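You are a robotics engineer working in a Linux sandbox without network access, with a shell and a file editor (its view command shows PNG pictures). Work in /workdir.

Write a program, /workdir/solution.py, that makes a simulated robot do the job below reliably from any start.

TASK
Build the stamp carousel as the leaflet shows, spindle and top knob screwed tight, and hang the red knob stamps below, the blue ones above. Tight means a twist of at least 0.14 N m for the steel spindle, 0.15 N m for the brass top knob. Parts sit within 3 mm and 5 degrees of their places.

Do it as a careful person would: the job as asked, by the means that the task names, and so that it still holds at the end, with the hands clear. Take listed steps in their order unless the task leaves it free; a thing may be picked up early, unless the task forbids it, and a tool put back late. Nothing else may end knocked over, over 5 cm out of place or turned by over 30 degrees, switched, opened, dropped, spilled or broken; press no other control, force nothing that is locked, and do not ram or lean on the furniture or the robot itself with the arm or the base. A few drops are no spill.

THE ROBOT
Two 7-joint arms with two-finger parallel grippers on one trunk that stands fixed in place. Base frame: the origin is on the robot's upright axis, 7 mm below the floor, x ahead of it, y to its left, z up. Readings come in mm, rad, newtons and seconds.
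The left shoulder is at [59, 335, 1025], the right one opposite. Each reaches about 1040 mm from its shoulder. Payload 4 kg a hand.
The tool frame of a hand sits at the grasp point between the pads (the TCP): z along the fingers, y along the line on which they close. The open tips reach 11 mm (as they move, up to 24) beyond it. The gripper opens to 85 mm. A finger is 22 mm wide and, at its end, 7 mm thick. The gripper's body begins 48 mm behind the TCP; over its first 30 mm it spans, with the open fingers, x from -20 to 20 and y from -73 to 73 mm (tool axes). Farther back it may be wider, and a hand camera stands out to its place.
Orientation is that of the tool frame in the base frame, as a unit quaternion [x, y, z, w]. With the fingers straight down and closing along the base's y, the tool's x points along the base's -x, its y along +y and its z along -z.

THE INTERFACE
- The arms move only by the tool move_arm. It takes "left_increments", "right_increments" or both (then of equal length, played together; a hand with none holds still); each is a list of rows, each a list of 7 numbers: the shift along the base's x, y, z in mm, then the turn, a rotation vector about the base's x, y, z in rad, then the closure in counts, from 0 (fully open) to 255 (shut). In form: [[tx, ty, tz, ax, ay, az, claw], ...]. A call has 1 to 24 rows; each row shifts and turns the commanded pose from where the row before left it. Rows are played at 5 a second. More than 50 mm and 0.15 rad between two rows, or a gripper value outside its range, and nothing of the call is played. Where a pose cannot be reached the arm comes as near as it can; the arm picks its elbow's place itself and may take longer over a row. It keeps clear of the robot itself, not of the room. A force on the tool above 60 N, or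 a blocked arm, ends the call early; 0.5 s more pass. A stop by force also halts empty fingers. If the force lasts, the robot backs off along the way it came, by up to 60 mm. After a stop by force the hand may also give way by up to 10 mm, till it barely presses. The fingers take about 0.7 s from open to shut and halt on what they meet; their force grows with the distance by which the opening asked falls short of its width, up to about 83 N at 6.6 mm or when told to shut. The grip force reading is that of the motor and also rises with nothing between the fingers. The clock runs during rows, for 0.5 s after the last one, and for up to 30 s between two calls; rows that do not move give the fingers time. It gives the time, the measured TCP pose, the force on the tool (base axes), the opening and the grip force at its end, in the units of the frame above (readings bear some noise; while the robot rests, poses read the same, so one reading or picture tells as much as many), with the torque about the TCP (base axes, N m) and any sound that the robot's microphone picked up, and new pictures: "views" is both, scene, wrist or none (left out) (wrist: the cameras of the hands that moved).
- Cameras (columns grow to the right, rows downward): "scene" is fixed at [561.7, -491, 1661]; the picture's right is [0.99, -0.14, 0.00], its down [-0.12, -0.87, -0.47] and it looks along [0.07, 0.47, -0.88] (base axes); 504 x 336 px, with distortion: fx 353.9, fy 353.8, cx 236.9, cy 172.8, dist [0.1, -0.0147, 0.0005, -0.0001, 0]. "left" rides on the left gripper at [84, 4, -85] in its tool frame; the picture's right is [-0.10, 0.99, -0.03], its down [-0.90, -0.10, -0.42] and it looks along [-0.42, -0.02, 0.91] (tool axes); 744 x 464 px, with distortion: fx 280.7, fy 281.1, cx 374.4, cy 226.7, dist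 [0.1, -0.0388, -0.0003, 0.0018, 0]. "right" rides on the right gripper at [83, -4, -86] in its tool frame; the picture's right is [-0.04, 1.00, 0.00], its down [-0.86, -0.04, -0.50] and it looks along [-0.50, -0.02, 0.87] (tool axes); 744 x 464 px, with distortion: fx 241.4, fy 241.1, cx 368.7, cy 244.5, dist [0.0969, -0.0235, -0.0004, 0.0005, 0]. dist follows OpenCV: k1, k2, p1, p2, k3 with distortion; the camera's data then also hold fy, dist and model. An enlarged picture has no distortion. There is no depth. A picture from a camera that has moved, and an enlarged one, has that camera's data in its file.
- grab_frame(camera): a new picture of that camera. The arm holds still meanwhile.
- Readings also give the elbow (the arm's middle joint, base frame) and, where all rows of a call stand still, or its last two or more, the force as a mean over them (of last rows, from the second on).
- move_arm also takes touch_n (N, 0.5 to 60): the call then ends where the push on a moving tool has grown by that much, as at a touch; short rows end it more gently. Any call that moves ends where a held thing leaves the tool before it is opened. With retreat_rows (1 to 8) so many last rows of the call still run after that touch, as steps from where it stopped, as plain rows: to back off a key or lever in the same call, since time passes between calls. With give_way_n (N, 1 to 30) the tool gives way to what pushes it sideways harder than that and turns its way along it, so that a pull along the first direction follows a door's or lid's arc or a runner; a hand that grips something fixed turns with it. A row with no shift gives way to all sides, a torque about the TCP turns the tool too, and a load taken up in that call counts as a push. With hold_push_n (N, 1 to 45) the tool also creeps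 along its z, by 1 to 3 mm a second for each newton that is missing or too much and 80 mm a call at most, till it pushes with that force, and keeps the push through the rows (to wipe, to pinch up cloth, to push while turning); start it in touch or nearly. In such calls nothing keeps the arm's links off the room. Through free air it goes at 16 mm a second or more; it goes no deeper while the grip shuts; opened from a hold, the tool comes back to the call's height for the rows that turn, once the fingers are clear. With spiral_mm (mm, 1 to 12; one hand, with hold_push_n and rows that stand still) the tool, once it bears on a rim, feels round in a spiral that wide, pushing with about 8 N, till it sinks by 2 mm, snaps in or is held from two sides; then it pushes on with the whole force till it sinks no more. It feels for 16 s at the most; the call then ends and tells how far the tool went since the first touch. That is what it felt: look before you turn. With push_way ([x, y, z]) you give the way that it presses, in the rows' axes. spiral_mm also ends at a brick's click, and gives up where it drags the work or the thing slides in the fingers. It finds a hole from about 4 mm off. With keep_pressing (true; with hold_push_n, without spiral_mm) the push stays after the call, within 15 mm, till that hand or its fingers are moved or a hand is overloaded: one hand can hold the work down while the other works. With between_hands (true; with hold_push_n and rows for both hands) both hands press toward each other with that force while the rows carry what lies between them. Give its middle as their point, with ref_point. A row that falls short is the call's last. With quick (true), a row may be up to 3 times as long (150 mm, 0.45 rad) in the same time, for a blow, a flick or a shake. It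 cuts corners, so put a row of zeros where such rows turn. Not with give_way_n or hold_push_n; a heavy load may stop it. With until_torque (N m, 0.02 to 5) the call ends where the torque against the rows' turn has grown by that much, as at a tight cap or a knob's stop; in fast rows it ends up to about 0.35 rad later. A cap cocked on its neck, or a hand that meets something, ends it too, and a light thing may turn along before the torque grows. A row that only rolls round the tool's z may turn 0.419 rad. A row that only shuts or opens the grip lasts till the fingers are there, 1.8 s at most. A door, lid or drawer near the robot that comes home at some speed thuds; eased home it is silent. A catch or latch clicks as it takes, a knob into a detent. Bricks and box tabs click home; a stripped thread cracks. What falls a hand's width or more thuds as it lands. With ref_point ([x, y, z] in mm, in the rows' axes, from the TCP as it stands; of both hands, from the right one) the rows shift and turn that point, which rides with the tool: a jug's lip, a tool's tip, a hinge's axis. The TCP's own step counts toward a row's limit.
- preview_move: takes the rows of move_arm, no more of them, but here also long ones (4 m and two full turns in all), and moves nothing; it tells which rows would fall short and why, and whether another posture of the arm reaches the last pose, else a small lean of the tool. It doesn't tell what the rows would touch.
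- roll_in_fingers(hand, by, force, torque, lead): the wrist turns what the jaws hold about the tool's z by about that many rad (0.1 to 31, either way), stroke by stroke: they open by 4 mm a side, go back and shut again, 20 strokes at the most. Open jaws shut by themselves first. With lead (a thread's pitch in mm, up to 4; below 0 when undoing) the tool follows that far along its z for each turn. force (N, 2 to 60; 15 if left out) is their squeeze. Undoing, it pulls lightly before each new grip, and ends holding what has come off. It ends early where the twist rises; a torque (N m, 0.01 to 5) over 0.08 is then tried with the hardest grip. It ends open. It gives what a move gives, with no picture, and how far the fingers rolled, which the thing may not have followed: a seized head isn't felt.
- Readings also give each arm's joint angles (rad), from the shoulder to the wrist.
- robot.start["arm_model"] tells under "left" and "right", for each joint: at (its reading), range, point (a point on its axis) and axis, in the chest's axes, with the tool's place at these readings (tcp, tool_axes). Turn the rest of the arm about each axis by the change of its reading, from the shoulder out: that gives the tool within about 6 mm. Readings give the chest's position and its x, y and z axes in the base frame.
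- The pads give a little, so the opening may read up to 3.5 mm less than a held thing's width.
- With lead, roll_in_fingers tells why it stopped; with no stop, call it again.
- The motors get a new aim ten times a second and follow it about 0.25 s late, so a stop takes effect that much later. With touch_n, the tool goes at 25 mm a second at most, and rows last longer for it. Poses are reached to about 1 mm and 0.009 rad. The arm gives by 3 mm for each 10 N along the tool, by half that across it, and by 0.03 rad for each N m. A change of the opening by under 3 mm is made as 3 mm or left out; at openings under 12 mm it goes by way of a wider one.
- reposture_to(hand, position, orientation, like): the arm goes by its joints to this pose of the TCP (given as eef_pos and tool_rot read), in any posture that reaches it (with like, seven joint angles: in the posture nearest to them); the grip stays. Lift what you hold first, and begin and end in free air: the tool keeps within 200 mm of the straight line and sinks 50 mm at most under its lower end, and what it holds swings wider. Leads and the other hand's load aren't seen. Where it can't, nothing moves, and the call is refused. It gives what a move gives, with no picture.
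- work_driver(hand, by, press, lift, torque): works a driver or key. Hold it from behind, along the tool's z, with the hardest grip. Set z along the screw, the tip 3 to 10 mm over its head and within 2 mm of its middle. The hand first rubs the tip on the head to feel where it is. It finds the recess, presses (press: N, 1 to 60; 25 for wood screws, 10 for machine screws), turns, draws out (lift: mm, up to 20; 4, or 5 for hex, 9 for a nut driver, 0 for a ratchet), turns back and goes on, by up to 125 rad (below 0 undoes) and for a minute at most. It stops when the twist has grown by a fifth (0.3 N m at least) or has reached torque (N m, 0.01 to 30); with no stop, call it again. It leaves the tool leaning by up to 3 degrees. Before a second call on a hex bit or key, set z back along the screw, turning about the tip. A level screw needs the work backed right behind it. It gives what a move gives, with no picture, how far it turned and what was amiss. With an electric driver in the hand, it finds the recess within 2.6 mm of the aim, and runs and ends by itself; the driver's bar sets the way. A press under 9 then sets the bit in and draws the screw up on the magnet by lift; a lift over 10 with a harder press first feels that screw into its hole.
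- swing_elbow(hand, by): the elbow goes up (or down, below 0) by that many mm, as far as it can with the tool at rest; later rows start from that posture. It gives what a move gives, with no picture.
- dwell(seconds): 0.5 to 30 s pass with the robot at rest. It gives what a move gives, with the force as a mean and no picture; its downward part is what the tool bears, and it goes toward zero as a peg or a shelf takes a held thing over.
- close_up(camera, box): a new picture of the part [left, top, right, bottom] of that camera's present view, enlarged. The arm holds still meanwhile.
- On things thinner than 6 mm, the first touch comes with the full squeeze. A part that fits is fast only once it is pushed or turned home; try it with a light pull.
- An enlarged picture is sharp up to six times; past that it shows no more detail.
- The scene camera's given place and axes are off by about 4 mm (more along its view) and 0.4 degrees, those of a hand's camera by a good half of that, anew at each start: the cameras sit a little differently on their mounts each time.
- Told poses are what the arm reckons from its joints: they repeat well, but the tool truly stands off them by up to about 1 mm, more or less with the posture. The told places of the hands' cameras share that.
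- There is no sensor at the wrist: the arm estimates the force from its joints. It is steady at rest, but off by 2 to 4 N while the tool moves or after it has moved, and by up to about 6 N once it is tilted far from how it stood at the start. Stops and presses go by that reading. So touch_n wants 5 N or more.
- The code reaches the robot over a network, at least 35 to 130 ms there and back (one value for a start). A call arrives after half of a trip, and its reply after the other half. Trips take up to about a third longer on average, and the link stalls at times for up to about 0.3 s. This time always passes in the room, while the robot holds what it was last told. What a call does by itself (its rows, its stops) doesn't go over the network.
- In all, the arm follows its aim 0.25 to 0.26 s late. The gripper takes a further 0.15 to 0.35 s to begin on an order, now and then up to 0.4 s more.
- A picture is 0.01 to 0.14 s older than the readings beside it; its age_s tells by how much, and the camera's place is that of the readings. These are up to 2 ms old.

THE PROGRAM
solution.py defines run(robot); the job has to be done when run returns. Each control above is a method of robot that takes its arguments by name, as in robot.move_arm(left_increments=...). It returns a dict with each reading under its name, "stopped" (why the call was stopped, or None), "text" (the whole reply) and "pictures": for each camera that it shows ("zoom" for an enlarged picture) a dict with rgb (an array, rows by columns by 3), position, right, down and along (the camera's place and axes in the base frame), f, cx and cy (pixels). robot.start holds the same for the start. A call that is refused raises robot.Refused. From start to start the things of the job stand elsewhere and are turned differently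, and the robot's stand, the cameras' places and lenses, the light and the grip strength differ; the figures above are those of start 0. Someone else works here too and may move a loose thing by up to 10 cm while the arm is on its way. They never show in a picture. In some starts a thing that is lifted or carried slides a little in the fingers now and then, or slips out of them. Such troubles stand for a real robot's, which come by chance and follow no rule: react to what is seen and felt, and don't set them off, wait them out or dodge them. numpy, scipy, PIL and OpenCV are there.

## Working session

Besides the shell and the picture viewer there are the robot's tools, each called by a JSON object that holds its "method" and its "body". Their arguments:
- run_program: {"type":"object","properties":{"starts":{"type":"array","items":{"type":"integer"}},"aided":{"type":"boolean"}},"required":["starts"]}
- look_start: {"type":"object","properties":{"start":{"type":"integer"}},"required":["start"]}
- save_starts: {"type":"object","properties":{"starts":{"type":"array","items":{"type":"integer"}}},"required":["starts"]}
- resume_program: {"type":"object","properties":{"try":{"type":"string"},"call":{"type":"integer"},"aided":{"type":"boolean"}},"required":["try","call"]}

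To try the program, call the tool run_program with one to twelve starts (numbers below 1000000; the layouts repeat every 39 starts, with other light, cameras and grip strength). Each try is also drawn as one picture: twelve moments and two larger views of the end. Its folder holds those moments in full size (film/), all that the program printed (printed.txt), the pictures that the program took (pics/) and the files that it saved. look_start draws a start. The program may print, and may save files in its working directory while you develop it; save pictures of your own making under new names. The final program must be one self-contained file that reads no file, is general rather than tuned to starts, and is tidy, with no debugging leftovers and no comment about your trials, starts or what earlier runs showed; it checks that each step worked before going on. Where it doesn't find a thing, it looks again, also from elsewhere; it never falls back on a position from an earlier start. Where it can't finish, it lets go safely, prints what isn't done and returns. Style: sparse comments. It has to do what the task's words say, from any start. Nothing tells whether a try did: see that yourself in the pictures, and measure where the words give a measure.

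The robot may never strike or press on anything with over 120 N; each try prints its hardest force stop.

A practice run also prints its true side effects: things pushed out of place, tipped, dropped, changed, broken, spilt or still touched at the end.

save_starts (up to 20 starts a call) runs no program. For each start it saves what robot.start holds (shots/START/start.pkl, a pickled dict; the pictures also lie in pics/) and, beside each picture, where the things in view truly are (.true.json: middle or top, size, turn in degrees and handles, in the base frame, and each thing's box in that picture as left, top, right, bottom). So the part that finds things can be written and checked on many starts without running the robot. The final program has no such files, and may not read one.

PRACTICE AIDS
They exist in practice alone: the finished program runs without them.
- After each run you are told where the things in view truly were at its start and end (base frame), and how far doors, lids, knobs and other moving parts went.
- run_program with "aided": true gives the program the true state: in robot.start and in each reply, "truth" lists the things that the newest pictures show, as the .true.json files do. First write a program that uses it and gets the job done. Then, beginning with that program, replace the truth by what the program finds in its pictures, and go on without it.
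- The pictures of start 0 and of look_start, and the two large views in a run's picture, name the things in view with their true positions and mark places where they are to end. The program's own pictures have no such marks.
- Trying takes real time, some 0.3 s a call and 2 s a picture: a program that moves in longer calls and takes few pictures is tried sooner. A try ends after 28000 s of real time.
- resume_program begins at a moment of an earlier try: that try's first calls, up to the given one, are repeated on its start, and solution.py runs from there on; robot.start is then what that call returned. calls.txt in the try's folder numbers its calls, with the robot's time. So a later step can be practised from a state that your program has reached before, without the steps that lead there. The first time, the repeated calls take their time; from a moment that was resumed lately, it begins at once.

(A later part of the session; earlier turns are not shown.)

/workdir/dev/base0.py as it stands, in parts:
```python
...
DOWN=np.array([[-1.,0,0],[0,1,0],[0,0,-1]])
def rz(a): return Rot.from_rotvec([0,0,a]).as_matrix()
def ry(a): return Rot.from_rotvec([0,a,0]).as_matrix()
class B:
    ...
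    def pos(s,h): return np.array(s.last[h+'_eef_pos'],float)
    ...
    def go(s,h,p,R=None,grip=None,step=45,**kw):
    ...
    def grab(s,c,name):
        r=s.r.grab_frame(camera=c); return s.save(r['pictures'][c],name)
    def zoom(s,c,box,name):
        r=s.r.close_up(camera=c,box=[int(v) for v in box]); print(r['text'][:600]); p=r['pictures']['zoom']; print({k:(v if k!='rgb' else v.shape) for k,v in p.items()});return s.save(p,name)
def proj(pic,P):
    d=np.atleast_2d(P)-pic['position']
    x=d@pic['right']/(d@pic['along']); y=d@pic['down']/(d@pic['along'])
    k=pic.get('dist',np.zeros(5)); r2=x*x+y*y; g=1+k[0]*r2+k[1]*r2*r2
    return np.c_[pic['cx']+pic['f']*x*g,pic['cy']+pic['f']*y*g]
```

```bash
cd /workdir; ls -R runs/003_start1; head -c 7000 runs/003_start1/printed.txt; cat runs/003_start1/calls.txt | cut -c1-200 | head
```

```text
runs/003_start1:
blue.pkl
bluez.pkl
calls.txt
film
film.png
foot.pkl
footz.pkl
knob.pkl
knobz.pkl
leaf.pkl
leafz-90-55.pkl
leafz-9055.pkl
leafz90-55.pkl
leafz9055.pkl
lw.pkl
lwz.pkl
pics
printed.txt
red.pkl
redz.pkl
solution.py
spbot.pkl
spbotz.pkl
sptop.pkl
sptopz.pkl
sw.pkl
swz.pkl
tube.pkl
tubez.pkl

runs/003_start1/film:
00_0s.png
01_0s.png
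02_6s.png
03_6s.png
04_6s.png
05_11s.png
06_11s.png
07_17s.png
08_17s.png
09_17s.png
10_22s.png
11_22s.png

runs/003_start1/pics:
000_left.json
000_left.png
000_right.json
000_right.png
000_scene.json
000_scene.png
003_left.json
003_left.png
004_zoom.json
004_zoom.png
005_zoom.json
005_zoom.png
006_zoom.json
006_zoom.png
007_zoom.json
007_zoom.png
011_left.json
011_left.png
012_zoom.json
012_zoom.png
014_left.json
014_left.png
015_zoom.json
015_zoom.png
018_left.json
018_left.png
019_zoom.json
019_zoom.png
021_left.json
021_left.png
022_zoom.json
022_zoom.png
023_left.json
023_left.png
024_zoom.json
024_zoom.png
026_left.json
026_left.png
027_zoom.json
027_zoom.png
030_left.json
030_left.png
031_zoom.json
031_zoom.png
034_left.json
034_left.png
035_zoom.json
035_zoom.png
036_left.json
036_left.png
037_zoom.json
037_zoom.png
dict_keys(['stopped', 'text', 'time_s', 'left_eef_pos', 'left_tool_rot', 'left_ft_force', 'left_torque', 'left_grip_width', 'left_gripper_force', 'left_joint angles', 'left_elbow', 'right_eef_pos', 'right_tool_rot', 'right_ft_force', 'right_torque', 'right_grip_width', 'right_gripper_force', 'right_joint angles', 'right_elbow', 'chest position', 'chest axes', 'truth', 'pictures', 'arm_model']) [{'name': 'iron carousel foot', 'centre': [445.0, 102.0, 773.0], 'size': [125.0, 125.0, 34.0], 'yaw': -91.0, 'tilt': 0, 'foot_top_z': [756.0, 790.0]}, {'name': 'brass spacer tube', 'centre': [358.0, 269.0, 780.0], 'size': [15.0, 15.0, 49.0], 'yaw': -125.0, 'tilt': 0, 'foot_top_z': [756.0, 805.0]}, {'name': 'large slotted wheel', 'centre': [536.0, 349.0, 767.0], 'size': [148.0, 148.0, 23.0], 'yaw': -158.0, 'tilt': 0, 'foot_top_z': [756.0, 778.0]}, {'name': 'red knob stamp', 'centre': [367.0, -136.0, 786.0], 'size': [36.0, 36.0, 60.0], 'yaw': -104.0, 'tilt': 0, 'foot_top_z':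 [756.0, 816.0]}, {'name': 'red knob stamp', 'centre': [374.0, -201.0, 786.0], 'size': [36.0, 36.0, 60.0], 'yaw': -86.0, 'tilt': 0, 'foot_top_z': [756.0, 816.0]}, {'name': 'red knob stamp', 'centre': [499.0, -130.0, 786.0], 'size': [36.0, 36.0, 60.0], 'yaw': -54.0, 'tilt': 0, 'foot_top_z': [756.0, 816.0]}, {'name': 'red knob stamp', 'centre': [488.0, -193.0, 786.0], 'size': [36.0, 36.0, 60.0], 'yaw': 2.0, 'tilt': 0, 'foot_top_z': [756.0, 816.0]}, {'name': 'red knob stamp', 'centre': [501.0, -40.0, 786.0], 'size': [36.0, 36.0, 60.0], 'yaw': -124.0, 'tilt': 0, 'foot_top_z': [756.0, 816.0]}, {'name': 'black spacer tube', 'centre': [296.0, 82.0, 778.0], 'size': [15.0, 15.0, 59.0], 'yaw': 77.0, 'tilt': 0, 'foot_top_z': [748.0, 807.0]}, {'name': 'small slotted wheel', 'centre': [315.0, 422.0, 767.0], 'size': [105.0, 105.0, 23.0], 'yaw': 28.0, 'tilt': 0, 'foot_top_z': [756.0, 778.0]}, {'name': 'blue knob stamp', 'centre': [545.0, 146.0, 786.0], 'size': [27.0, 27.0, 60.0], 'yaw': -148.0, 'tilt': 0, 'foot_top_z': [756.0, 816.0]}, {'name': 'blue knob stamp', 'centre': [345.0, 80.0, 786.0], 'size': [27.0, 27.0, 60.0], 'yaw': -75.0, 'tilt': 0, 'foot_top_z': [756.0, 816.0]}, {'name': 'blue knob stamp', 'centre': [555.0, -162.0, 786.0], 'size': [27.0, 27.0, 60.0], 'yaw': 106.0, 'tilt': 0, 'foot_top_z': [756.0, 816.0]}, {'name': 'blue knob stamp', 'centre': [580.0, -99.0, 786.0], 'size': [27.0, 27.0, 60.0], 'yaw': -61.0, 'tilt': 0, 'foot_top_z': [756.0, 816.0]}, {'name': 'steel spindle', 'centre': [570.0, 210.0, 846.0], 'size': [25.0, 25.0, 181.0], 'yaw': 153.0, 'tilt': 0, 'foot_top_z': [756.0, 937.0]}, {'name': 'brass top knob', 'centre': [287.0, 256.0, 760.0], 'size': [27.0, 27.0, 25.0], 'yaw': 103.0, 'tilt': 0, 'foot_top_z': [748.0, 773.0]}]
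go right [ 450 -350 1100] -> [ 450.2 -350.6 1100.5] None 2.0 [-0.522, 0.234, -0.602, 1.461, 0.129, 1.487, 3.061]
time_s: 2.0
left_eef_pos: [474.1, 265.6, 1015.1]
left_tool_rot: [0.001, 1.0, 0.0, 0.0]
left_ft_force: [0.7, 0.6, 0.7]
left_torque: [-0.09, 0.17, -0.03]
left_grip_width: 85.2
left_gripper_force: 0.0
left_joint angles: [-0.649, 0.827, -1.606, 1.583, 0.827, 1.588, 2.19]
left_elbow: [296.1, 524.0, 1314.1]
right_eef_pos: [450.2, -350.6, 1100.5]
right_tool_rot: [0.001, 1.0, 0.002, 0.001]
right_ft_force: [0.3, -0.2, 1.2]
right_torque: [0.12, 0.0, -0.05]
right_grip_width: 85.2
right_gripper_force: 0.0
right_joint angles: [-0.522, 0.234, -0.602, 1.461, 0.129, 1.487, 3.061]
right_elbow: [138.1, -381.9, 1434.9]
right joints allow a turn about the tool's z of: [6.283, 0.0]
chest position: [0.0, 0.0, 1025.0]
chest axes: [[1.0, 0.0, 0.0], [0.0, 1.0, 0.0], [0.0, 0.0, 1.0]]
dict_keys(['stopped', 'text', 'time_s', 'left_eef_pos', 'left_tool_rot', 'left_ft_force', 'left_torque', 'left_grip_width', 'left_gripper_force', 'left_joint angles', 'left_elbow', 'right_eef_pos', 'right_tool_rot', 'right_ft_force', 'right_torque', 'right_grip_width', 'right_gripper_force', 'right_joint angles', 'right_elbow', "right joints allow a turn about the tool's z of", 'chest position', 'chest axes', 'truth', 'pictures'])
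go left [ 500   60 1040] -> [ 499.9   60.  1040.5] None 3.7 [-0.101, 0.653, -1.396, 1.627, 1.098, 1.347, 1.691]
3.37 times; it has an f, cx and cy of its own
{'position': array([ 392.6,   60.1, 1082.8]), 'right': array([-0.0443,  0.9948, -0.0927]), 'down': array([0.5745, 0.1013, 0.8122]), 'along': array([ 0.8172, -0.0173, -0.576 ]), 'f': 954.1, 'cx': 660.0, 'cy': 309.4, 'age_s': 0.094, 'rgb': (462, 744, 3)}
3.42 times; it has an f, cx and cy of its own
{'position': array([ 392.3,   60.4, 1083. ]), 'right': array([-0.044 ,  0.9946, -0.0933]), 'down': array([0.5745, 0.1017, 0.8122]), 'along': array([ 0.8174, -0.0177, -0.5759]), 'f': 967.4, 'cx': 664.2, 'cy': -57.7, 'age_s': 0.091, 'rgb': (462, 744, 3)}
3.37 times; it has an f, cx and cy of its own
{'position': array([ 392.3,   60.5, 1083. ]), 'right': array([-0.044 ,  0.9946, -0.0934]), 'down': array([0.5745, 0.1018, 0.8121]), 'along': array([ 0.8174, -0.0179, -0.5759]), 'f': 954.1, 'cx': 77.8, 'cy': 309.4, 'age_s': 0.077, 'rgb': (462, 744, 3)}
3.42 times; it has an f, cx and cy of its own
{'position': array([ 392.4,   60.6, 1083. ]), 'right': array([-0.0439,  0.9946, -0.0935]), 'down': array([0.5745, 0.1018, 0.8121]), 'along': array([ 0.8173, -0.018 , -0.5759]), 'f': 967.4, 'cx': 73.5, 'cy': -57.7, 'age_s': 0.097, 'rgb': (462, 744, 3)}
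go left [ 480  210 1000] -> [ 479.6  210.2 1000. ] None 5.7 [-0.497, 0.827, -1.527, 1.567, 0.829, 1.532, 2.101]
go left [480 210 920] -> [480.6 210.1 919.7] None 7.4 [-0.475, 0.588, -1.299, 2.278, 1.571, 0.892, 1.265]
3.92 times; it has an f, cx and cy of its own
{'position': array([367.7, 209.3, 945.1]), 'right': array([-0.0382,  0.9949, -0.0932]), 'down': array([0.4465, 0.1004, 0.8891]), 'along': array([ 0.894 , -0.0076, -0.4481]), 'f': 1108.9, 'cx': 395.0, 'cy': -97.5, 'age_s': 0.097, 'rgb': (462, 744, 3)}
go left [480 210 880] -> [480.5 209.6 879.5] None 9.1 [-0.471, 0.883, -1.325, 1.861, 1.03, 1.162, 1.927]
4.65 times; it has an f, cx and cy of its own
{'position': array([393.8, 209.6, 956. ]), 'right': array([-0.0748,  0.9946, -0.0718]), 'down': array([0.8178, 0.1024, 0.5663]), 'along': array([ 0.5705, -0.0164, -0.8211]), 'f': 1316.6, 'cx': 372.3, 'cy': 31.1, 'age_s': 0.077, 'rgb': (462, 744, 3)}
go left [400 102 900] -> [399.4 102.1 901.1] None 10.9 [-0.185, 0.836, -1.34, 1.831, 0.88, 1.23, 1.709]
3.31 times; it has an f, cx and cy of its own
{'position': array([319.8, 101.6, 985.1]), 'right': array([-0.0804,  0.9951, -0.0582]), 'down': array([0.8673, 0.0987, 0.4879]), 'along': array([ 0.4913, -0.0112, -0.871 ]), 'f': 938.1, 'cx': 365.8, 'cy': 200.3, 'age_s': 0.104, 'rgb': (462, 744, 3)}
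go left [320 269 880] -> [319.6 269.9 879.9] None 12.9 [-0.792, 0.764, -1.573, 2.283, 0.904, 1.079, 1.822]
4.63 times; it has an f, cx and cy of its own
{'position': array([240.7, 269.5, 964.3]), 'right': array([-0.0802,  0.9948, -0.0624]), 'down': array([0.8686, 0.1004, 0.4853]), 'along': array([ 0.489 , -0.0154, -0.8722])1 2.0 s move_arm
2 3.7 s move_arm
3 3.8 s grab_frame
4 3.9 s close_up
5 4.0 s close_up
6 4.1 s close_up
7 4.3 s close_up
8 5.7 s move_arm
9 7.4 s move_arm
10 7.5 s grab_frame
```

```bash
cd /workdir; cat > dev/tile.py <<'E'
import sys,cv2,numpy as np
# tile.py out ncol [rot] [scale=] files...
a=sys.argv[1:]; out=a[0]; n=int(a[1]); a=a[2:]
rot=False; sc=1
while a and (a[0]=='rot' or a[0].startswith('scale=')):
    if a[0]=='rot': rot=True
    else: sc=float(a[0][6:])
    a=a[1:]
W,H=int(744*sc),int(464*sc)
ims=[]
for f in a:
    im=cv2.imread(f)
    if rot: im=im[::-1,::-1]
    k=min(W/im.shape[1],H/im.shape[0]); im=cv2.resize(im,None,fx=k,fy=k,interpolation=cv2.INTER_AREA if k<1 else cv2.INTER_CUBIC)
    c=np.zeros((H,W,3),np.uint8); c[:im.shape[0],:im.shape[1]]=im[:H,:W]
    cv2.putText(c,f.split('/')[-1][:-4],(4,16),0,0.5,(0,255,255),1); ims.append(c)
while len(ims)%n: ims.append(np.zeros_like(ims[0]))
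cv2.imwrite(out,np.vstack([np.hstack(ims[i:i+n]) for i in range(0,len(ims),n)]))
E
cd runs/003_start1/pics; python3 /workdir/dev/tile.py /workdir/my/a.png 2 rot 007_zoom.png 005_zoom.png 006_zoom.png 004_zoom.png 003_left.png; python3 /workdir/dev/tile.py /workdir/my/b.png 2 rot 012_zoom.png 015_zoom.png 019_zoom.png 022_zoom.png 024_zoom.png 027_zoom.png;  python3 /workdir/dev/tile.py /workdir/my/c.png 2 rot 031_zoom.png 035_zoom.png 037_zoom.png 011_left.png 034_left.png 018_left.png
```

```text
(no output)
```

View /workdir/my/a.png

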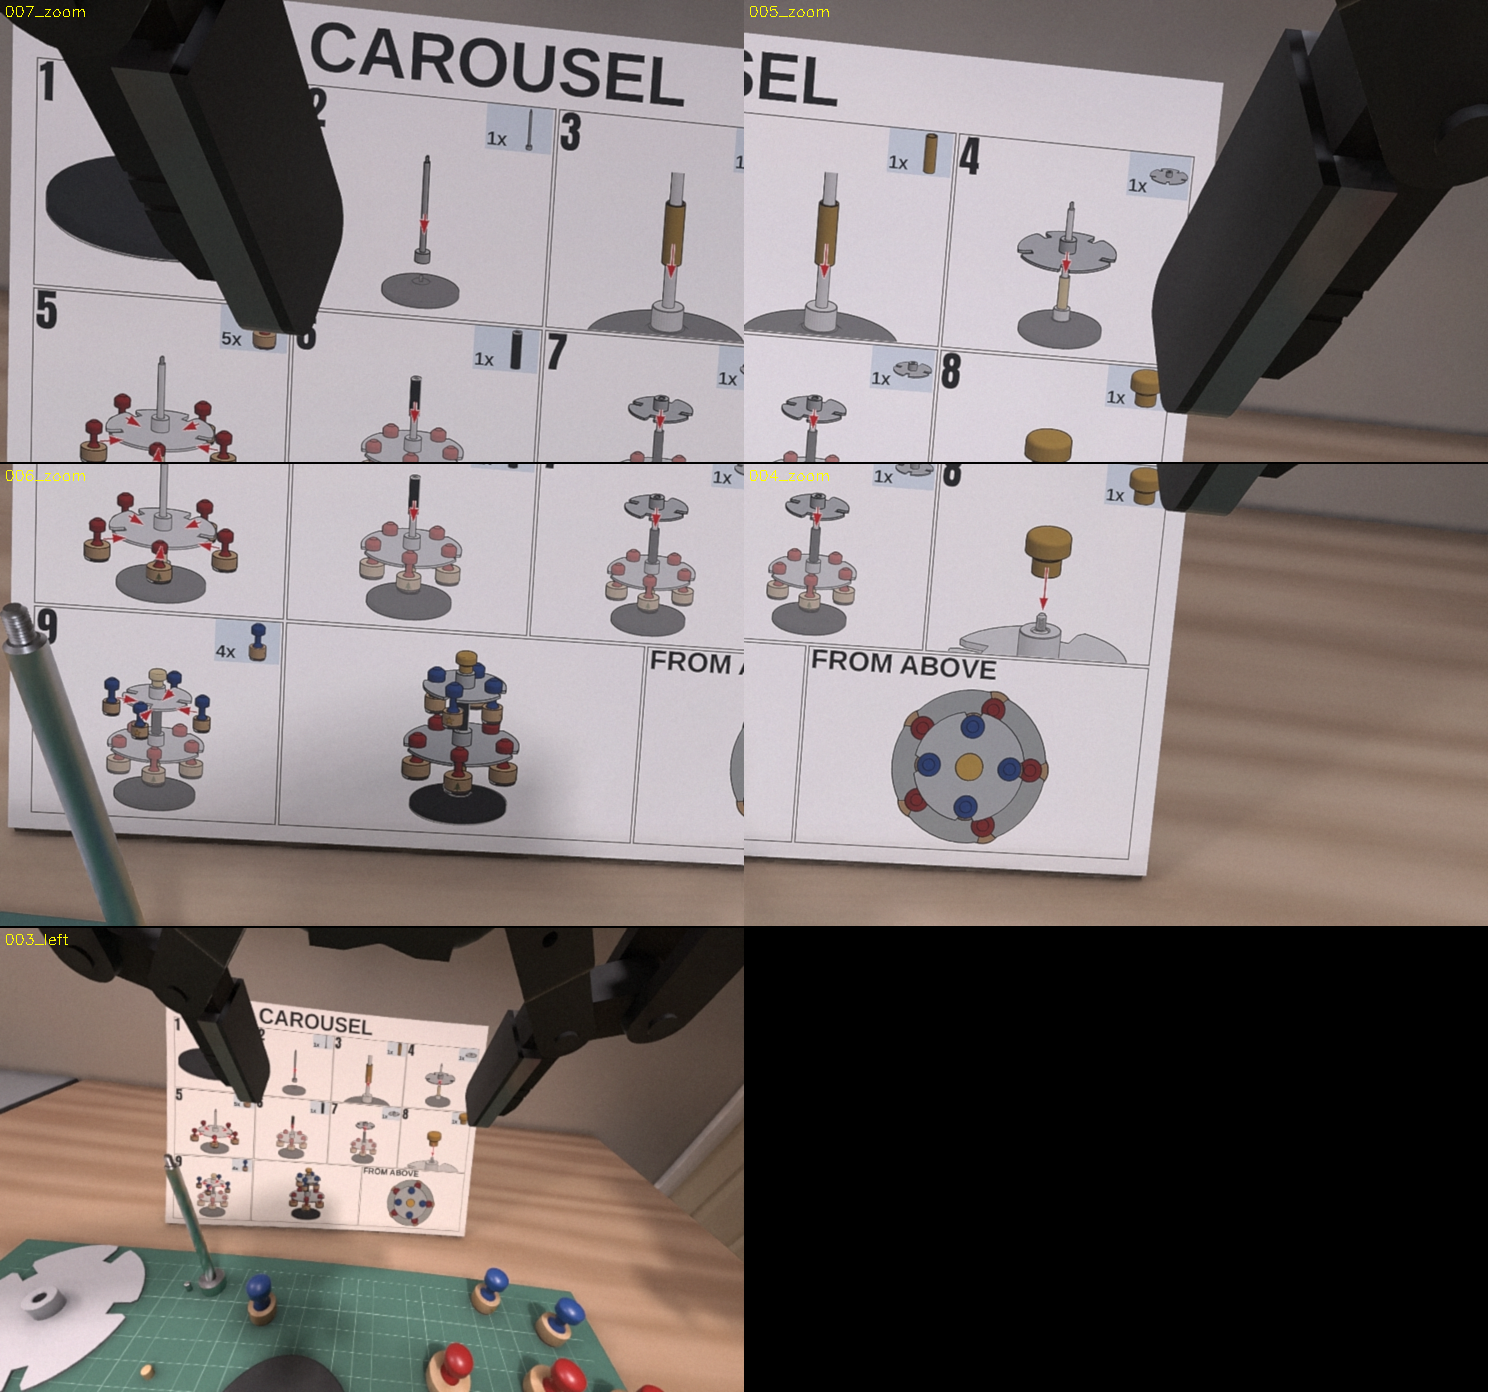

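View /workdir/my/b.png

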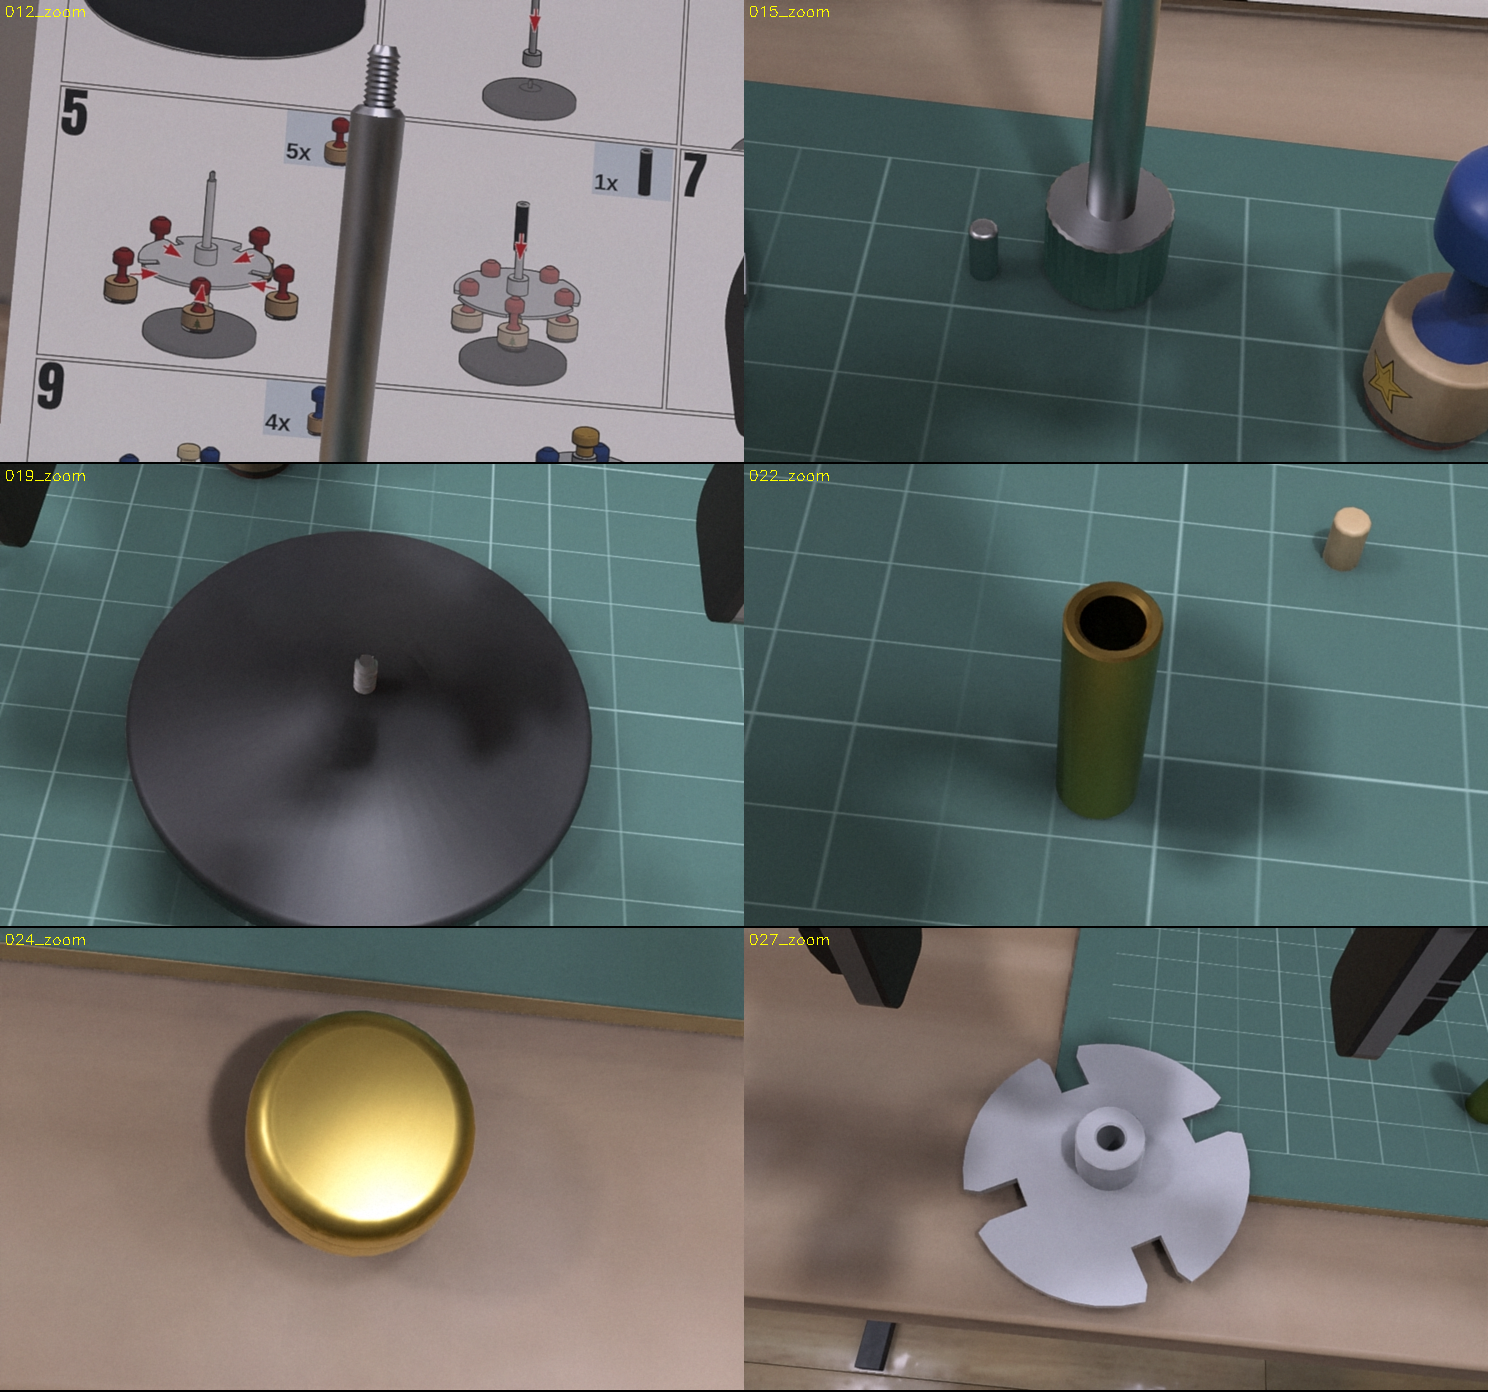

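View /workdir/my/c.png

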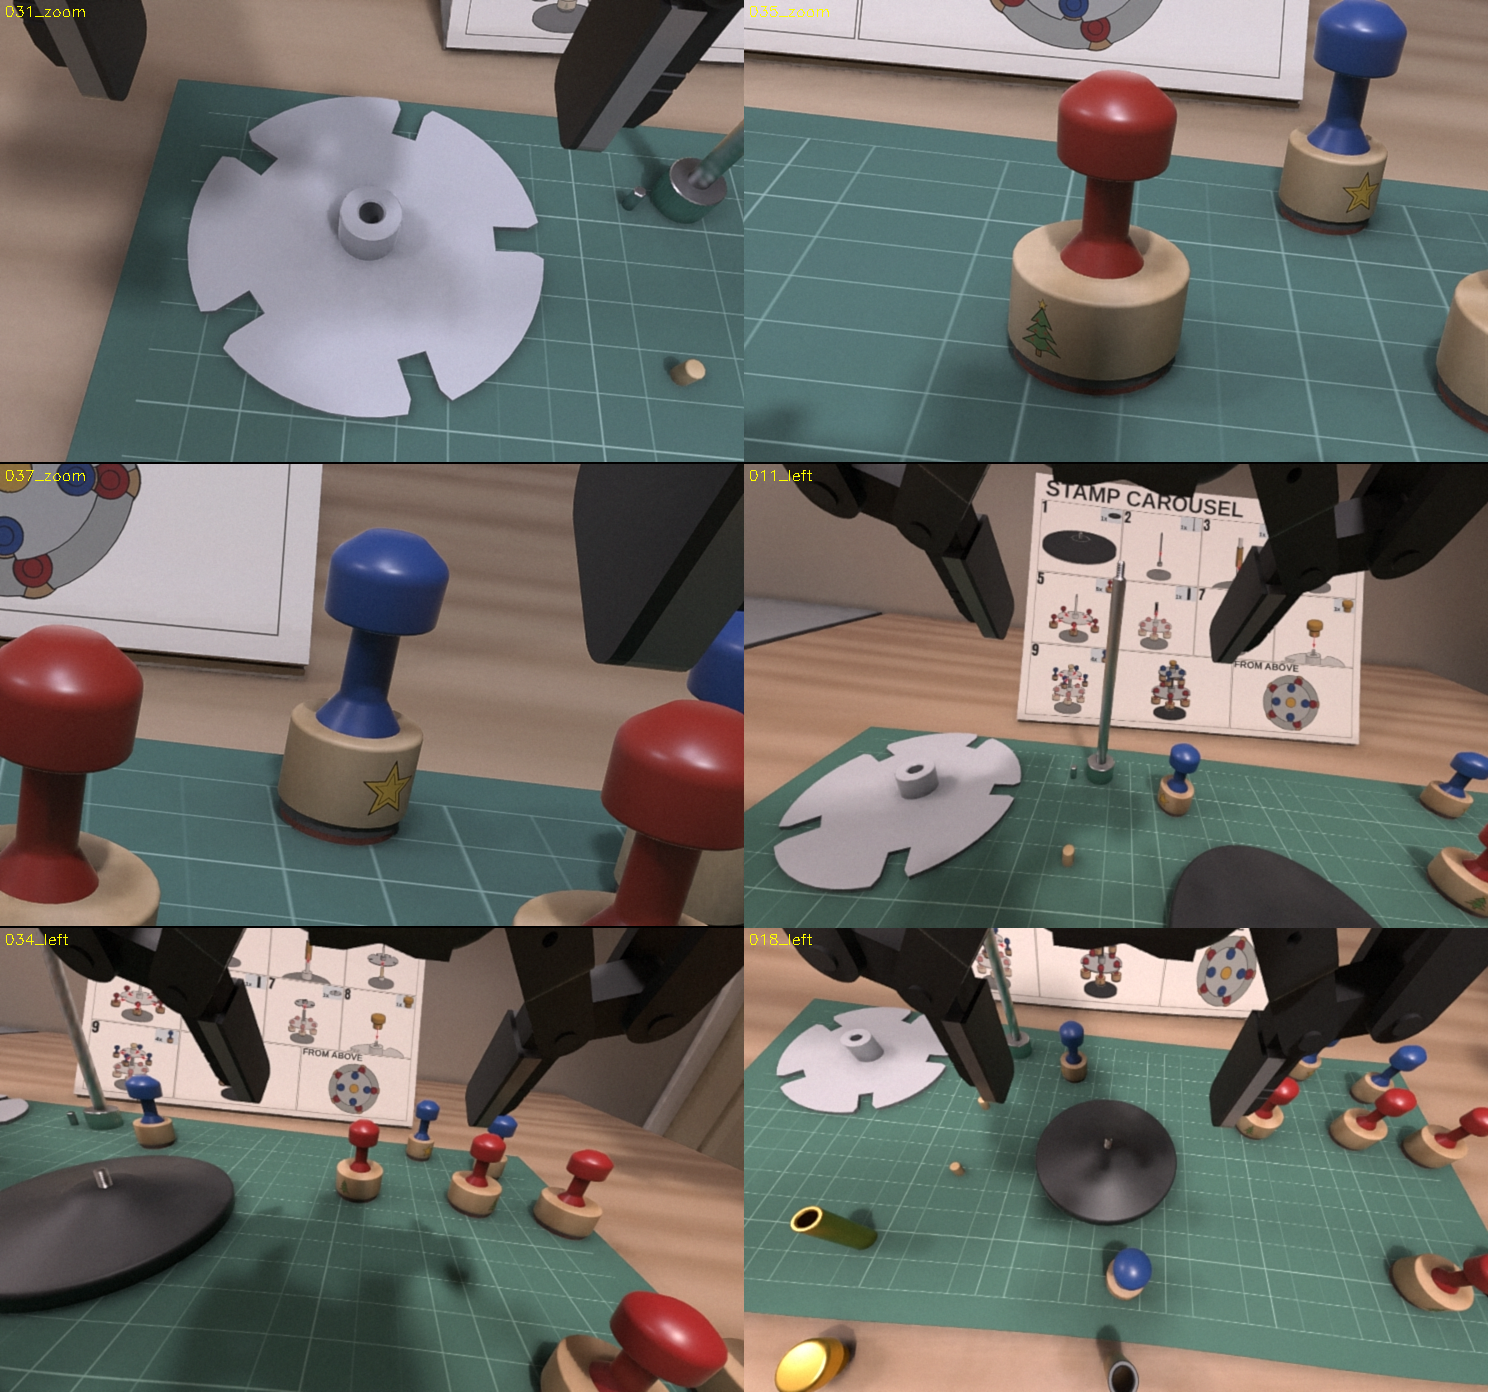

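```bash
cd /workdir; python3 -c "import torch" ; python3 -c "import matplotlib; print('mpl')"; python3 -c "import numba"; pip list 2>/dev/null | head -40; cat dev/base0.py > solution.py; cat >> solution.py <<'E'
def rx(a): return Rot.from_rotvec([a,0,0]).as_matrix()
def run(robot):
    b=B(robot)
    def show(tag,h='left'):
        print(tag,b.pos(h),b.last[h+'_tool_rot'],b.last[h+'_ft_force'],b.last[h+'_torque'],b.last[h+'_grip_width'],b.last[h+'_gripper_force'],b.last['time_s'])
    b.go('left',[450,150,1030],DOWN); show('a')
    for i in range(3):
        b.last=robot.dwell(seconds=0.5); show('dwell')
    for i in range(3):
        b.last=robot.move_arm(left_increments=[[0,0,0,0,0,0,0]]); show('zero')
    for i in range(6):
        b.last=robot.move_arm(left_increments=[[0.3,0,0,0,0,0,0]]); show('x.3')
    for i in range(6):
        b.last=robot.move_arm(left_increments=[[0,-0.3,0,0,0,0,0]]); show('y-.3')
    for i in range(4):
        b.last=robot.move_arm(left_increments=[[0,0,0,0.004,0,0,0]]); show('rx')
    for i in range(3):
        b.last=robot.move_arm(left_increments=[[0,0,-10,0,0,0,0]]); show('z-10')
    for i in range(3):
        b.last=robot.move_arm(left_increments=[[0,0,10,0,0,0,0]]); show('z+10')
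    r=robot.preview_move(left_increments=[[600,0,0,0,0,0,0]]); print(r)
    r=robot.preview_move(left_increments=[[50,0,0,0,0,0,0],[0,0,0,0,0,-2.5,0]]); print(r)
    r=robot.preview_move(left_increments=[[50,0,0,0,0,0,0],[0,0,0,0,0,2.5,0]]); print(r)
    b.go('right',[450,-60,1080],rz(np.pi/2)@ry(-1.0)@DOWN)
    p=b.grab('right','g0')
    pickle.dump(b.last,open('r0.pkl','wb'))
    def zo(P,half,name):
        u,v=proj(p,P)[0]
        b.zoom('right',[max(0,u-half*1.6),max(0,v-half),min(744,u+half*1.6),min(464,v+half)],name+'z')
        pickle.dump(b.last,open(name+'r.pkl','wb'))
    zo([420,150,1110],120,'open')
    for g in (40,80,120,160,180,200,220,255):
        b.last=robot.move_arm(left_increments=[[0,0,0,0,0,0,g]]); show('grip %d'%g)
    b.grip['left']=255
    zo([420,150,1100],110,'shut')
    b.grab('left','own255')
    b.go('left',[450,150,1030],rz(np.pi/2)@DOWN,grip=190)
    zo([450,150,1100],130,'front')
    b.grab('left','own190')
    b.go('left',[450,150,1030],rz(np.pi)@DOWN,grip=190)
    b.go('left',[450,150,1030],rz(1.5*np.pi)@DOWN,grip=130)
    zo([450,150,1100],110,'back')
    b.grab('left','own130')
    b.go('left',[450,150,1030],rz(1.5*np.pi)@DOWN,grip=0)
    b.last=robot.dwell(seconds=1)
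    zo([450,150,1100],110,'backopen')
    print(b.last['text'])
E
```

```text
Traceback (most recent call last):
  File "<string>", line 1, in <module>
    import torch
ModuleNotFoundError: No module named 'torch'
Traceback (most recent call last):
  File "<string>", line 1, in <module>
    import matplotlib; print('mpl')
    ^^^^^^^^^^^^^^^^^
ModuleNotFoundError: No module named 'matplotlib'
Traceback (most recent call last):
  File "<string>", line 1, in <module>
    import numba
ModuleNotFoundError: No module named 'numba'
```

{"method": "run_program", "body": {"starts": [1], "aided": true}}

```text
start 1: the program ran to its end; ended at 52 s after 55 calls; force stops 0; side effects: none; picture: runs/004_start1/film.png
truly, at the start (base frame, mm): iron carousel foot middle [445.0, 102.0, 773.0], turned -91.0 degrees; brass spacer tube middle [358.0, 269.0, 780.0], turned -125.0 degrees; large slotted wheel middle [536.0, 349.0, 767.0], turned -158.0 degrees; red knob stamp middle [367.0, -136.0, 786.0], turned -104.0 degrees; red knob stamp middle [374.0, -201.0, 786.0], turned -86.0 degrees; red knob stamp middle [499.0, -130.0, 786.0], turned -54.0 degrees; red knob stamp middle [488.0, -193.0, 786.0], turned 2.0 degrees; red knob stamp middle [501.0, -40.0, 786.0], turned -124.0 degrees; black spacer tube middle [296.0, 82.0, 778.0], turned 77.0 degrees; small slotted wheel middle [315.0, 422.0, 767.0], turned 28.0 degrees; blue knob stamp middle [545.0, 146.0, 786.0], turned -148.0 degrees; blue knob stamp middle [345.0, 80.0, 786.0], turned -75.0 degrees; blue knob stamp middle [555.0, -162.0, 786.0], turned 106.0 degrees; blue knob stamp middle [580.0, -99.0, 786.0], turned -61.0 degrees; steel spindle middle [570.0, 210.0, 846.0], turned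 153.0 degrees; brass top knob middle [287.0, 256.0, 760.0], turned 103.0 degrees
truly, at the end (base frame, mm): iron carousel foot middle [445.0, 102.0, 773.0], turned -91.0 degrees; brass spacer tube middle [358.0, 269.0, 780.0], turned -125.0 degrees; large slotted wheel middle [536.0, 349.0, 767.0], turned -158.0 degrees; red knob stamp middle [367.0, -136.0, 786.0], turned -104.0 degrees; red knob stamp middle [374.0, -201.0, 786.0], turned -86.0 degrees; red knob stamp middle [499.0, -130.0, 786.0], turned -54.0 degrees; red knob stamp middle [488.0, -193.0, 786.0], turned 2.0 degrees; red knob stamp middle [501.0, -40.0, 786.0], turned -124.0 degrees; black spacer tube middle [296.0, 82.0, 778.0], turned 77.0 degrees; small slotted wheel middle [315.0, 422.0, 767.0], turned 28.0 degrees; blue knob stamp middle [545.0, 146.0, 786.0], turned -148.0 degrees; blue knob stamp middle [345.0, 80.0, 786.0], turned -75.0 degrees; blue knob stamp middle [555.0, -162.0, 786.0], turned 106.0 degrees; blue knob stamp middle [580.0, -99.0, 786.0], turned -61.0 degrees; steel spindle middle [570.0, 210.0, 846.0], turned 153.0 degrees; brass top knob middle [287.0, 256.0, 760.0], turned 103.0 degrees
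] [0.2, 1.5, 0.3] [-0.12, 0.04, -0.19] 0.0 46.4 39.5
2.14 times; it has an f, cx and cy of its own
{'position': array([ 445.3, -171.2, 1061. ]), 'right': array([-0.9973,  0.0444, -0.0591]), 'down': array([-0.0549,  0.0891,  0.9945]), 'along': array([ 0.0495,  0.9951, -0.0864]), 'f': 570.6, 'cx': 307.3, 'cy': 109.3, 'age_s': 0.106, 'rgb': (462, 744, 3)}
go left [ 450  150 1030] -> [ 450.8  150.7 1029.8] None 42.8 [-0.264, 0.527, -1.112, 1.515, 0.476, 1.396, 0.689]
1.81 times; it has an f, cx and cy of its own
{'position': array([ 445.3, -171.1, 1061. ]), 'right': array([-0.9973,  0.0444, -0.0591]), 'down': array([-0.0549,  0.0892,  0.9945]), 'along': array([ 0.0494,  0.9951, -0.0865]), 'f': 484.0, 'cx': 361.0, 'cy': 132.1, 'age_s': 0.099, 'rgb': (462, 744, 3)}
go left [ 450  150 1030] -> [ 448.9  149.3 1029.6] None 46.0 [-0.052, 0.391, -0.702, 1.524, 0.255, 1.325, -0.675]
go left [ 450  150 1030] -> [ 450.4  151.  1030.3] None 49.0 [0.175, 0.335, -0.353, 1.527, 0.115, 1.304, -2.112]
2.13 times; it has an f, cx and cy of its own
{'position': array([ 445.3, -171.1, 1061. ]), 'right': array([-0.9973,  0.0444, -0.0591]), 'down': array([-0.0549,  0.0891,  0.9945]), 'along': array([ 0.0494,  0.9951, -0.0865]), 'f': 569.9, 'cx': 358.9, 'cy': 113.5, 'age_s': 0.102, 'rgb': (462, 744, 3)}
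go left [ 450  150 1030] -> [ 450.   150.  1029.4] None 50.6 [0.178, 0.33, -0.353, 1.536, 0.12, 1.295, -2.117]
2.13 times; it has an f, cx and cy of its own
{'position': array([ 445.3, -171.1, 1061. ]), 'right': array([-0.9973,  0.0444, -0.0591]), 'down': array([-0.0549,  0.0891,  0.9945]), 'along': array([ 0.0494,  0.9951, -0.0864]), 'f': 569.9, 'cx': 358.9, 'cy': 113.5, 'age_s': 0.088, 'rgb': (462, 744, 3)}
time_s: 52.3
left_eef_pos: [450.0, 150.0, 1029.3]
left_tool_rot: [0.707, 0.707, 0.002, 0.001]
left_ft_force: [0.1, 0.5, 0.7]
left_mean force: [0.14, 0.44, 0.74]
left_torque: [-0.14, -0.03, -0.23]
left_grip_width: 85.2
left_gripper_force: 0.0
left_joint angles: [0.178, 0.332, -0.353, 1.536, 0.12, 1.295, -2.117]
left_elbow: [193.0, 312.0, 1423.1]
right_eef_pos: [449.0, -60.4, 1079.7]
right_tool_rot: [-0.62, 0.621, 0.339, 0.341]
right_ft_force: [0.6, -0.9, 1.7]
right_mean force: [0.61, -0.65, 1.67]
right_torque: [-0.2, 0.0, -0.29]
right_grip_width: 85.2
right_gripper_force: 0.0
right_joint angles: [0.012, 1.791, -3.046, 1.862, 1.569, 2.047, 3.061]
right_elbow: [471.0, -343.1, 933.9]
chest position: [0.0, 0.0, 1025.0]
chest axes: [[1.0, 0.0, 0.0], [0.0, 1.0, 0.0], [0.0, 0.0, 1.0]]
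```

```bash
cd /workdir; head -c 7500 runs/004_start1/printed.txt; cd runs/004_start1/pics; ls *.png; python3 /workdir/dev/tile.py /workdir/my/a.png 2 rot $(ls *zoom.png) $(ls *left.png | tail -3)
```

```text
go left [ 450  150 1030] -> [ 449.9  149.5 1030.1] None 1.2 [-0.342, 0.768, -1.525, 1.511, 0.77, 1.587, 1.988]
a [ 449.9  149.5 1030.1] [0.001, 1.0, 0.003, 0.0] [-1.2, 0.6, 0.2] [-0.19, -0.29, -0.16] 85.2 0.0 1.2
dwell [ 449.9  150.1 1029.9] [0.001, 1.0, 0.001, 0.0] [-1.0, 0.6, 0.4] [-0.13, -0.25, -0.09] 85.2 0.1 2.3
dwell [ 449.9  150.1 1029.9] [0.001, 1.0, 0.001, 0.0] [-1.0, 0.6, 0.4] [-0.14, -0.22, -0.11] 85.2 0.0 3.4
dwell [ 449.9  150.1 1029.9] [0.001, 1.0, 0.001, 0.0] [-1.0, 0.6, 0.4] [-0.13, -0.22, -0.1] 85.2 0.1 4.5
zero [ 449.9  150.1 1029.9] [0.001, 1.0, 0.001, 0.0] [-0.9, 0.6, 0.4] [-0.12, -0.21, -0.11] 85.2 0.1 5.3
zero [ 449.9  150.1 1029.9] [0.001, 1.0, 0.001, 0.0] [-0.9, 0.5, 0.4] [-0.14, -0.22, -0.11] 85.2 0.1 6.1
zero [ 449.9  150.1 1029.9] [0.001, 1.0, 0.001, 0.0] [-1.0, 0.7, 0.3] [-0.14, -0.24, -0.11] 85.2 0.0 7.0
x.3 [ 449.9  150.1 1029.9] [0.001, 1.0, 0.001, 0.0] [-1.0, 0.6, 0.3] [-0.14, -0.25, -0.13] 85.2 0.0 7.8
x.3 [ 449.9  150.1 1029.9] [0.001, 1.0, 0.001, 0.0] [-0.9, 0.5, 0.5] [-0.12, -0.21, -0.1] 85.2 0.1 8.6
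x.3 [ 450.8  150.2 1030. ] [0.001, 1.0, 0.001, 0.0] [-0.6, 0.7, 0.5] [-0.17, -0.07, -0.25] 85.2 0.1 9.4
x.3 [ 450.8  150.2 1030. ] [0.001, 1.0, 0.001, 0.0] [-0.6, 0.9, 0.6] [-0.17, -0.07, -0.25] 85.2 0.1 10.2
x.3 [ 450.7  150.2 1030. ] [0.001, 1.0, 0.001, 0.0] [-0.5, 0.9, 0.6] [-0.16, -0.06, -0.24] 85.2 0.0 11.0
x.3 [ 451.7  150.6 1030.1] [0.001, 1.0, 0.001, 0.0] [-0.8, 1.4, 0.4] [-0.17, -0.13, -0.21] 85.2 0.0 11.8
y-.3 [ 451.7  150.6 1030.1] [0.001, 1.0, 0.001, 0.0] [-0.7, 1.3, 0.6] [-0.17, -0.14, -0.2] 85.2 0.1 12.6
y-.3 [ 452.1  149.7 1030. ] [0.001, 1.0, 0.001, 0.0] [-0.6, 1.2, 0.5] [-0.21, -0.05, 0.04] 85.2 0.0 13.4
y-.3 [ 452.1  149.8 1029.9] [0.001, 1.0, 0.001, 0.0] [-0.6, 1.1, 0.6] [-0.2, -0.07, 0.03] 85.2 0.1 14.2
y-.3 [ 452.2  149.8 1030. ] [0.001, 1.0, 0.001, 0.0] [-0.4, 1.2, 0.4] [-0.2, -0.03, 0.02] 85.2 0.1 15.1
y-.3 [ 451.   148.3 1030.1] [0.001, 1.0, 0.001, 0.0] [-0.5, 0.8, 0.9] [-0.15, 0.11, -0.09] 85.2 0.0 15.9
y-.3 [ 451.1  148.4 1030.2] [0.001, 1.0, 0.001, 0.0] [-0.5, 0.9, 0.9] [-0.16, 0.12, -0.09] 85.2 0.1 16.7
rx [ 451.1  148.4 1030.2] [0.001, 1.0, 0.001, 0.0] [-0.6, 0.9, 1.0] [-0.15, 0.1, -0.09] 85.2 0.1 17.5
rx [ 451.1  148.4 1030.2] [0.001, 1.0, 0.001, 0.0] [-0.6, 0.8, 1.0] [-0.15, 0.1, -0.1] 85.2 0.0 18.3
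rx [ 451.2  148.3 1030.1] [0.001, 1.0, 0.005, -0.001] [-0.7, 1.2, 0.6] [-0.39, -0.16, -0.09] 85.2 0.2 19.1
rx [ 451.1  148.3 1030.2] [0.001, 1.0, 0.005, -0.001] [-0.7, 1.1, 0.6] [-0.36, -0.15, -0.05] 85.2 0.1 19.9
z-10 [ 451.2  148.1 1019.7] [0.001, 1.0, 0.005, -0.001] [-0.2, 1.0, 0.9] [-0.1, -0.1, -0.18] 85.2 0.0 20.7
z-10 [ 452.   148.2 1010. ] [0.001, 1.0, 0.005, -0.001] [-0.9, 1.3, 1.3] [-0.15, -0.14, -0.13] 85.2 0.1 21.5
z-10 [ 451.4  148.4 1000. ] [0.001, 1.0, 0.005, -0.001] [0.6, 0.1, 0.8] [0.0, -0.02, -0.07] 85.2 0.0 22.4
z+10 [ 451.5  148.5 1009.6] [0.001, 1.0, 0.004, -0.001] [-0.4, 0.2, 1.0] [-0.01, -0.06, -0.21] 85.2 0.0 23.2
z+10 [ 451.4  148.8 1020.5] [0.001, 1.0, 0.004, -0.001] [0.8, 1.2, 0.9] [-0.17, 0.01, -0.28] 85.2 0.0 24.0
z+10 [ 451.3  149.1 1030. ] [0.001, 1.0, 0.004, -0.001] [0.9, 1.4, 1.3] [-0.26, 0.2, -0.31] 85.2 0.1 24.8
{'stopped': None, 'text': 'left hand would fall short: row 1 (row 1: joint 4 at its end (1 is at the shoulder); short by 352.0 mm and 0.0 rad; no clear posture reaches the last pose from here)', 'left hand would fall short': 'row 1 (row 1: joint 4 at its end (1 is at the shoulder); short by 352.0 mm and 0.0 rad; no clear posture reaches the last pose from here)', 'truth': [{'name': 'iron carousel foot', 'centre': [445.0, 102.0, 773.0], 'size': [125.0, 125.0, 34.0], 'yaw': -91.0, 'tilt': 0, 'foot_top_z': [756.0, 790.0]}, {'name': 'brass spacer tube', 'centre': [358.0, 269.0, 780.0], 'size': [15.0, 15.0, 49.0], 'yaw': -125.0, 'tilt': 0, 'foot_top_z': [756.0, 805.0]}, {'name': 'large slotted wheel', 'centre': [536.0, 349.0, 767.0], 'size': [148.0, 148.0, 23.0], 'yaw': -158.0, 'tilt': 0, 'foot_top_z': [756.0, 778.0]}, {'name': 'red knob stamp', 'centre': [367.0, -136.0, 786.0], 'size': [36.0, 36.0, 60.0], 'yaw': -104.0, 'tilt': 0, 'foot_top_z':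 [756.0, 816.0]}, {'name': 'red knob stamp', 'centre': [374.0, -201.0, 786.0], 'size': [36.0, 36.0, 60.0], 'yaw': -86.0, 'tilt': 0, 'foot_top_z': [756.0, 816.0]}, {'name': 'red knob stamp', 'centre': [499.0, -130.0, 786.0], 'size': [36.0, 36.0, 60.0], 'yaw': -54.0, 'tilt': 0, 'foot_top_z': [756.0, 816.0]}, {'name': 'red knob stamp', 'centre': [488.0, -193.0, 786.0], 'size': [36.0, 36.0, 60.0], 'yaw': 2.0, 'tilt': 0, 'foot_top_z': [756.0, 816.0]}, {'name': 'red knob stamp', 'centre': [501.0, -40.0, 786.0], 'size': [36.0, 36.0, 60.0], 'yaw': -124.0, 'tilt': 0, 'foot_top_z': [756.0, 816.0]}, {'name': 'black spacer tube', 'centre': [296.0, 82.0, 778.0], 'size': [15.0, 15.0, 59.0], 'yaw': 77.0, 'tilt': 0, 'foot_top_z': [748.0, 807.0]}, {'name': 'small slotted wheel', 'centre': [315.0, 422.0, 767.0], 'size': [105.0, 105.0, 23.0], 'yaw': 28.0, 'tilt': 0, 'foot_top_z': [756.0, 778.0]}, {'name': 'blue knob stamp', 'centre': [545.0, 146.0, 786.0], 'size': [27.0, 27.0, 60.0], 'yaw': -148.0, 'tilt': 0, 'foot_top_z': [756.0, 816.0]}, {'name': 'blue knob stamp', 'centre': [345.0, 80.0, 786.0], 'size': [27.0, 27.0, 60.0], 'yaw': -75.0, 'tilt': 0, 'foot_top_z': [756.0, 816.0]}, {'name': 'blue knob stamp', 'centre': [555.0, -162.0, 786.0], 'size': [27.0, 27.0, 60.0], 'yaw': 106.0, 'tilt': 0, 'foot_top_z': [756.0, 816.0]}, {'name': 'blue knob stamp', 'centre': [580.0, -99.0, 786.0], 'size': [27.0, 27.0, 60.0], 'yaw': -61.0, 'tilt': 0, 'foot_top_z': [756.0, 816.0]}, {'name': 'steel spindle', 'centre': [570.0, 210.0, 846.0], 'size': [25.0, 25.0, 181.0], 'yaw': 153.0, 'tilt': 0, 'foot_top_z': [756.0, 937.0]}, {'name': 'brass top knob', 'centre': [287.0, 256.0, 760.0], 'size': [27.0, 27.0, 25.0], 'yaw': 103.0, 'tilt': 0, 'foot_top_z': [748.0, 773.0]}], 'pictures': {}}
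{'stopped': None, 'text': 'left hand would fall short: row 2 (row 2: joint 6, 7 at its end (1 is at the shoulder); short by 2.0 mm and 1.222 rad; another posture of the arm reaches the last pose)', 'left hand would fall short': 'row 2 (row 2: joint 6, 7 at its end (1 is at the shoulder); short by 2.0 mm and 1.222 rad; another posture of the arm reaches the last pose)', 'truth': [{'name': 'iron carousel foot', 'centre': [445.0, 102.0, 773.0], 'size': [125.0, 125.0, 34.0], 'yaw': -91.0, 'tilt': 0, 'foot_top_z': [756.0, 790.0]}, {'name': 'brass spacer tube', 'centre': [358.0, 269.0, 780.0], 'size': [15.0, 15.0, 49.0], 'yaw': -125.0, 'tilt': 0, 'foot_top_z': [756.0, 805.0]}, {'name': 'large slotted wheel', 'centre': [536.0, 349.0, 767.0], 'size': [148.0, 148.0, 23.0], 'yaw': -158.0, 'tilt': 0, 'foot_top_z': [756.0, 778.0]}, {'name': 'red knob stamp', 'centre': [367.0, -136.0, 786.0], 'size': [36.0, 36.0, 60.0], 'yaw': -104.0, 'tilt': 0, 'foot_top_z': [756.0, 816.0]}, {'name': 'red knob stamp', 'centre': [374.0, -201.0, 786.0], 'size': [36.0, 36.0, 60.0], 'yaw': -86.0, 'tilt': 0, 'foot_top_z': [756.0, 816.0]}, {'name': 'red knob stamp', 'centre': [499.0, -130.0, 786.0], 'size': [36.0, 36.0, 60.0], 'yaw': -54.0, 'tilt': 0, 'foot_top_z': [756.0, 816.0]}, {'name': 'red knob stamp', 'centre': [488.0, -193.0, 786.0], 'size': [36.0, 36.0, 60.0], 'yaw': 2.0, 'tilt': 0, 'foot_top_z': [756.0, 816.0]}, {'name': 'red knob stamp', 'centre': [501.0, -40.0, 786.0], 'size': [36.0, 36.0, 60.0], 'yaw': -124.0, 'tilt': 0, 'foot_top_z': [756.0, 816.0]}, {'name': 'black spacer tube', 'centre': [296.0, 82.0,000_left.png
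000_right.png
000_scene.png
039_right.png
040_zoom.png
050_zoom.png
051_left.png
054_zoom.png
055_left.png
059_zoom.png
060_left.png
063_zoom.png
```

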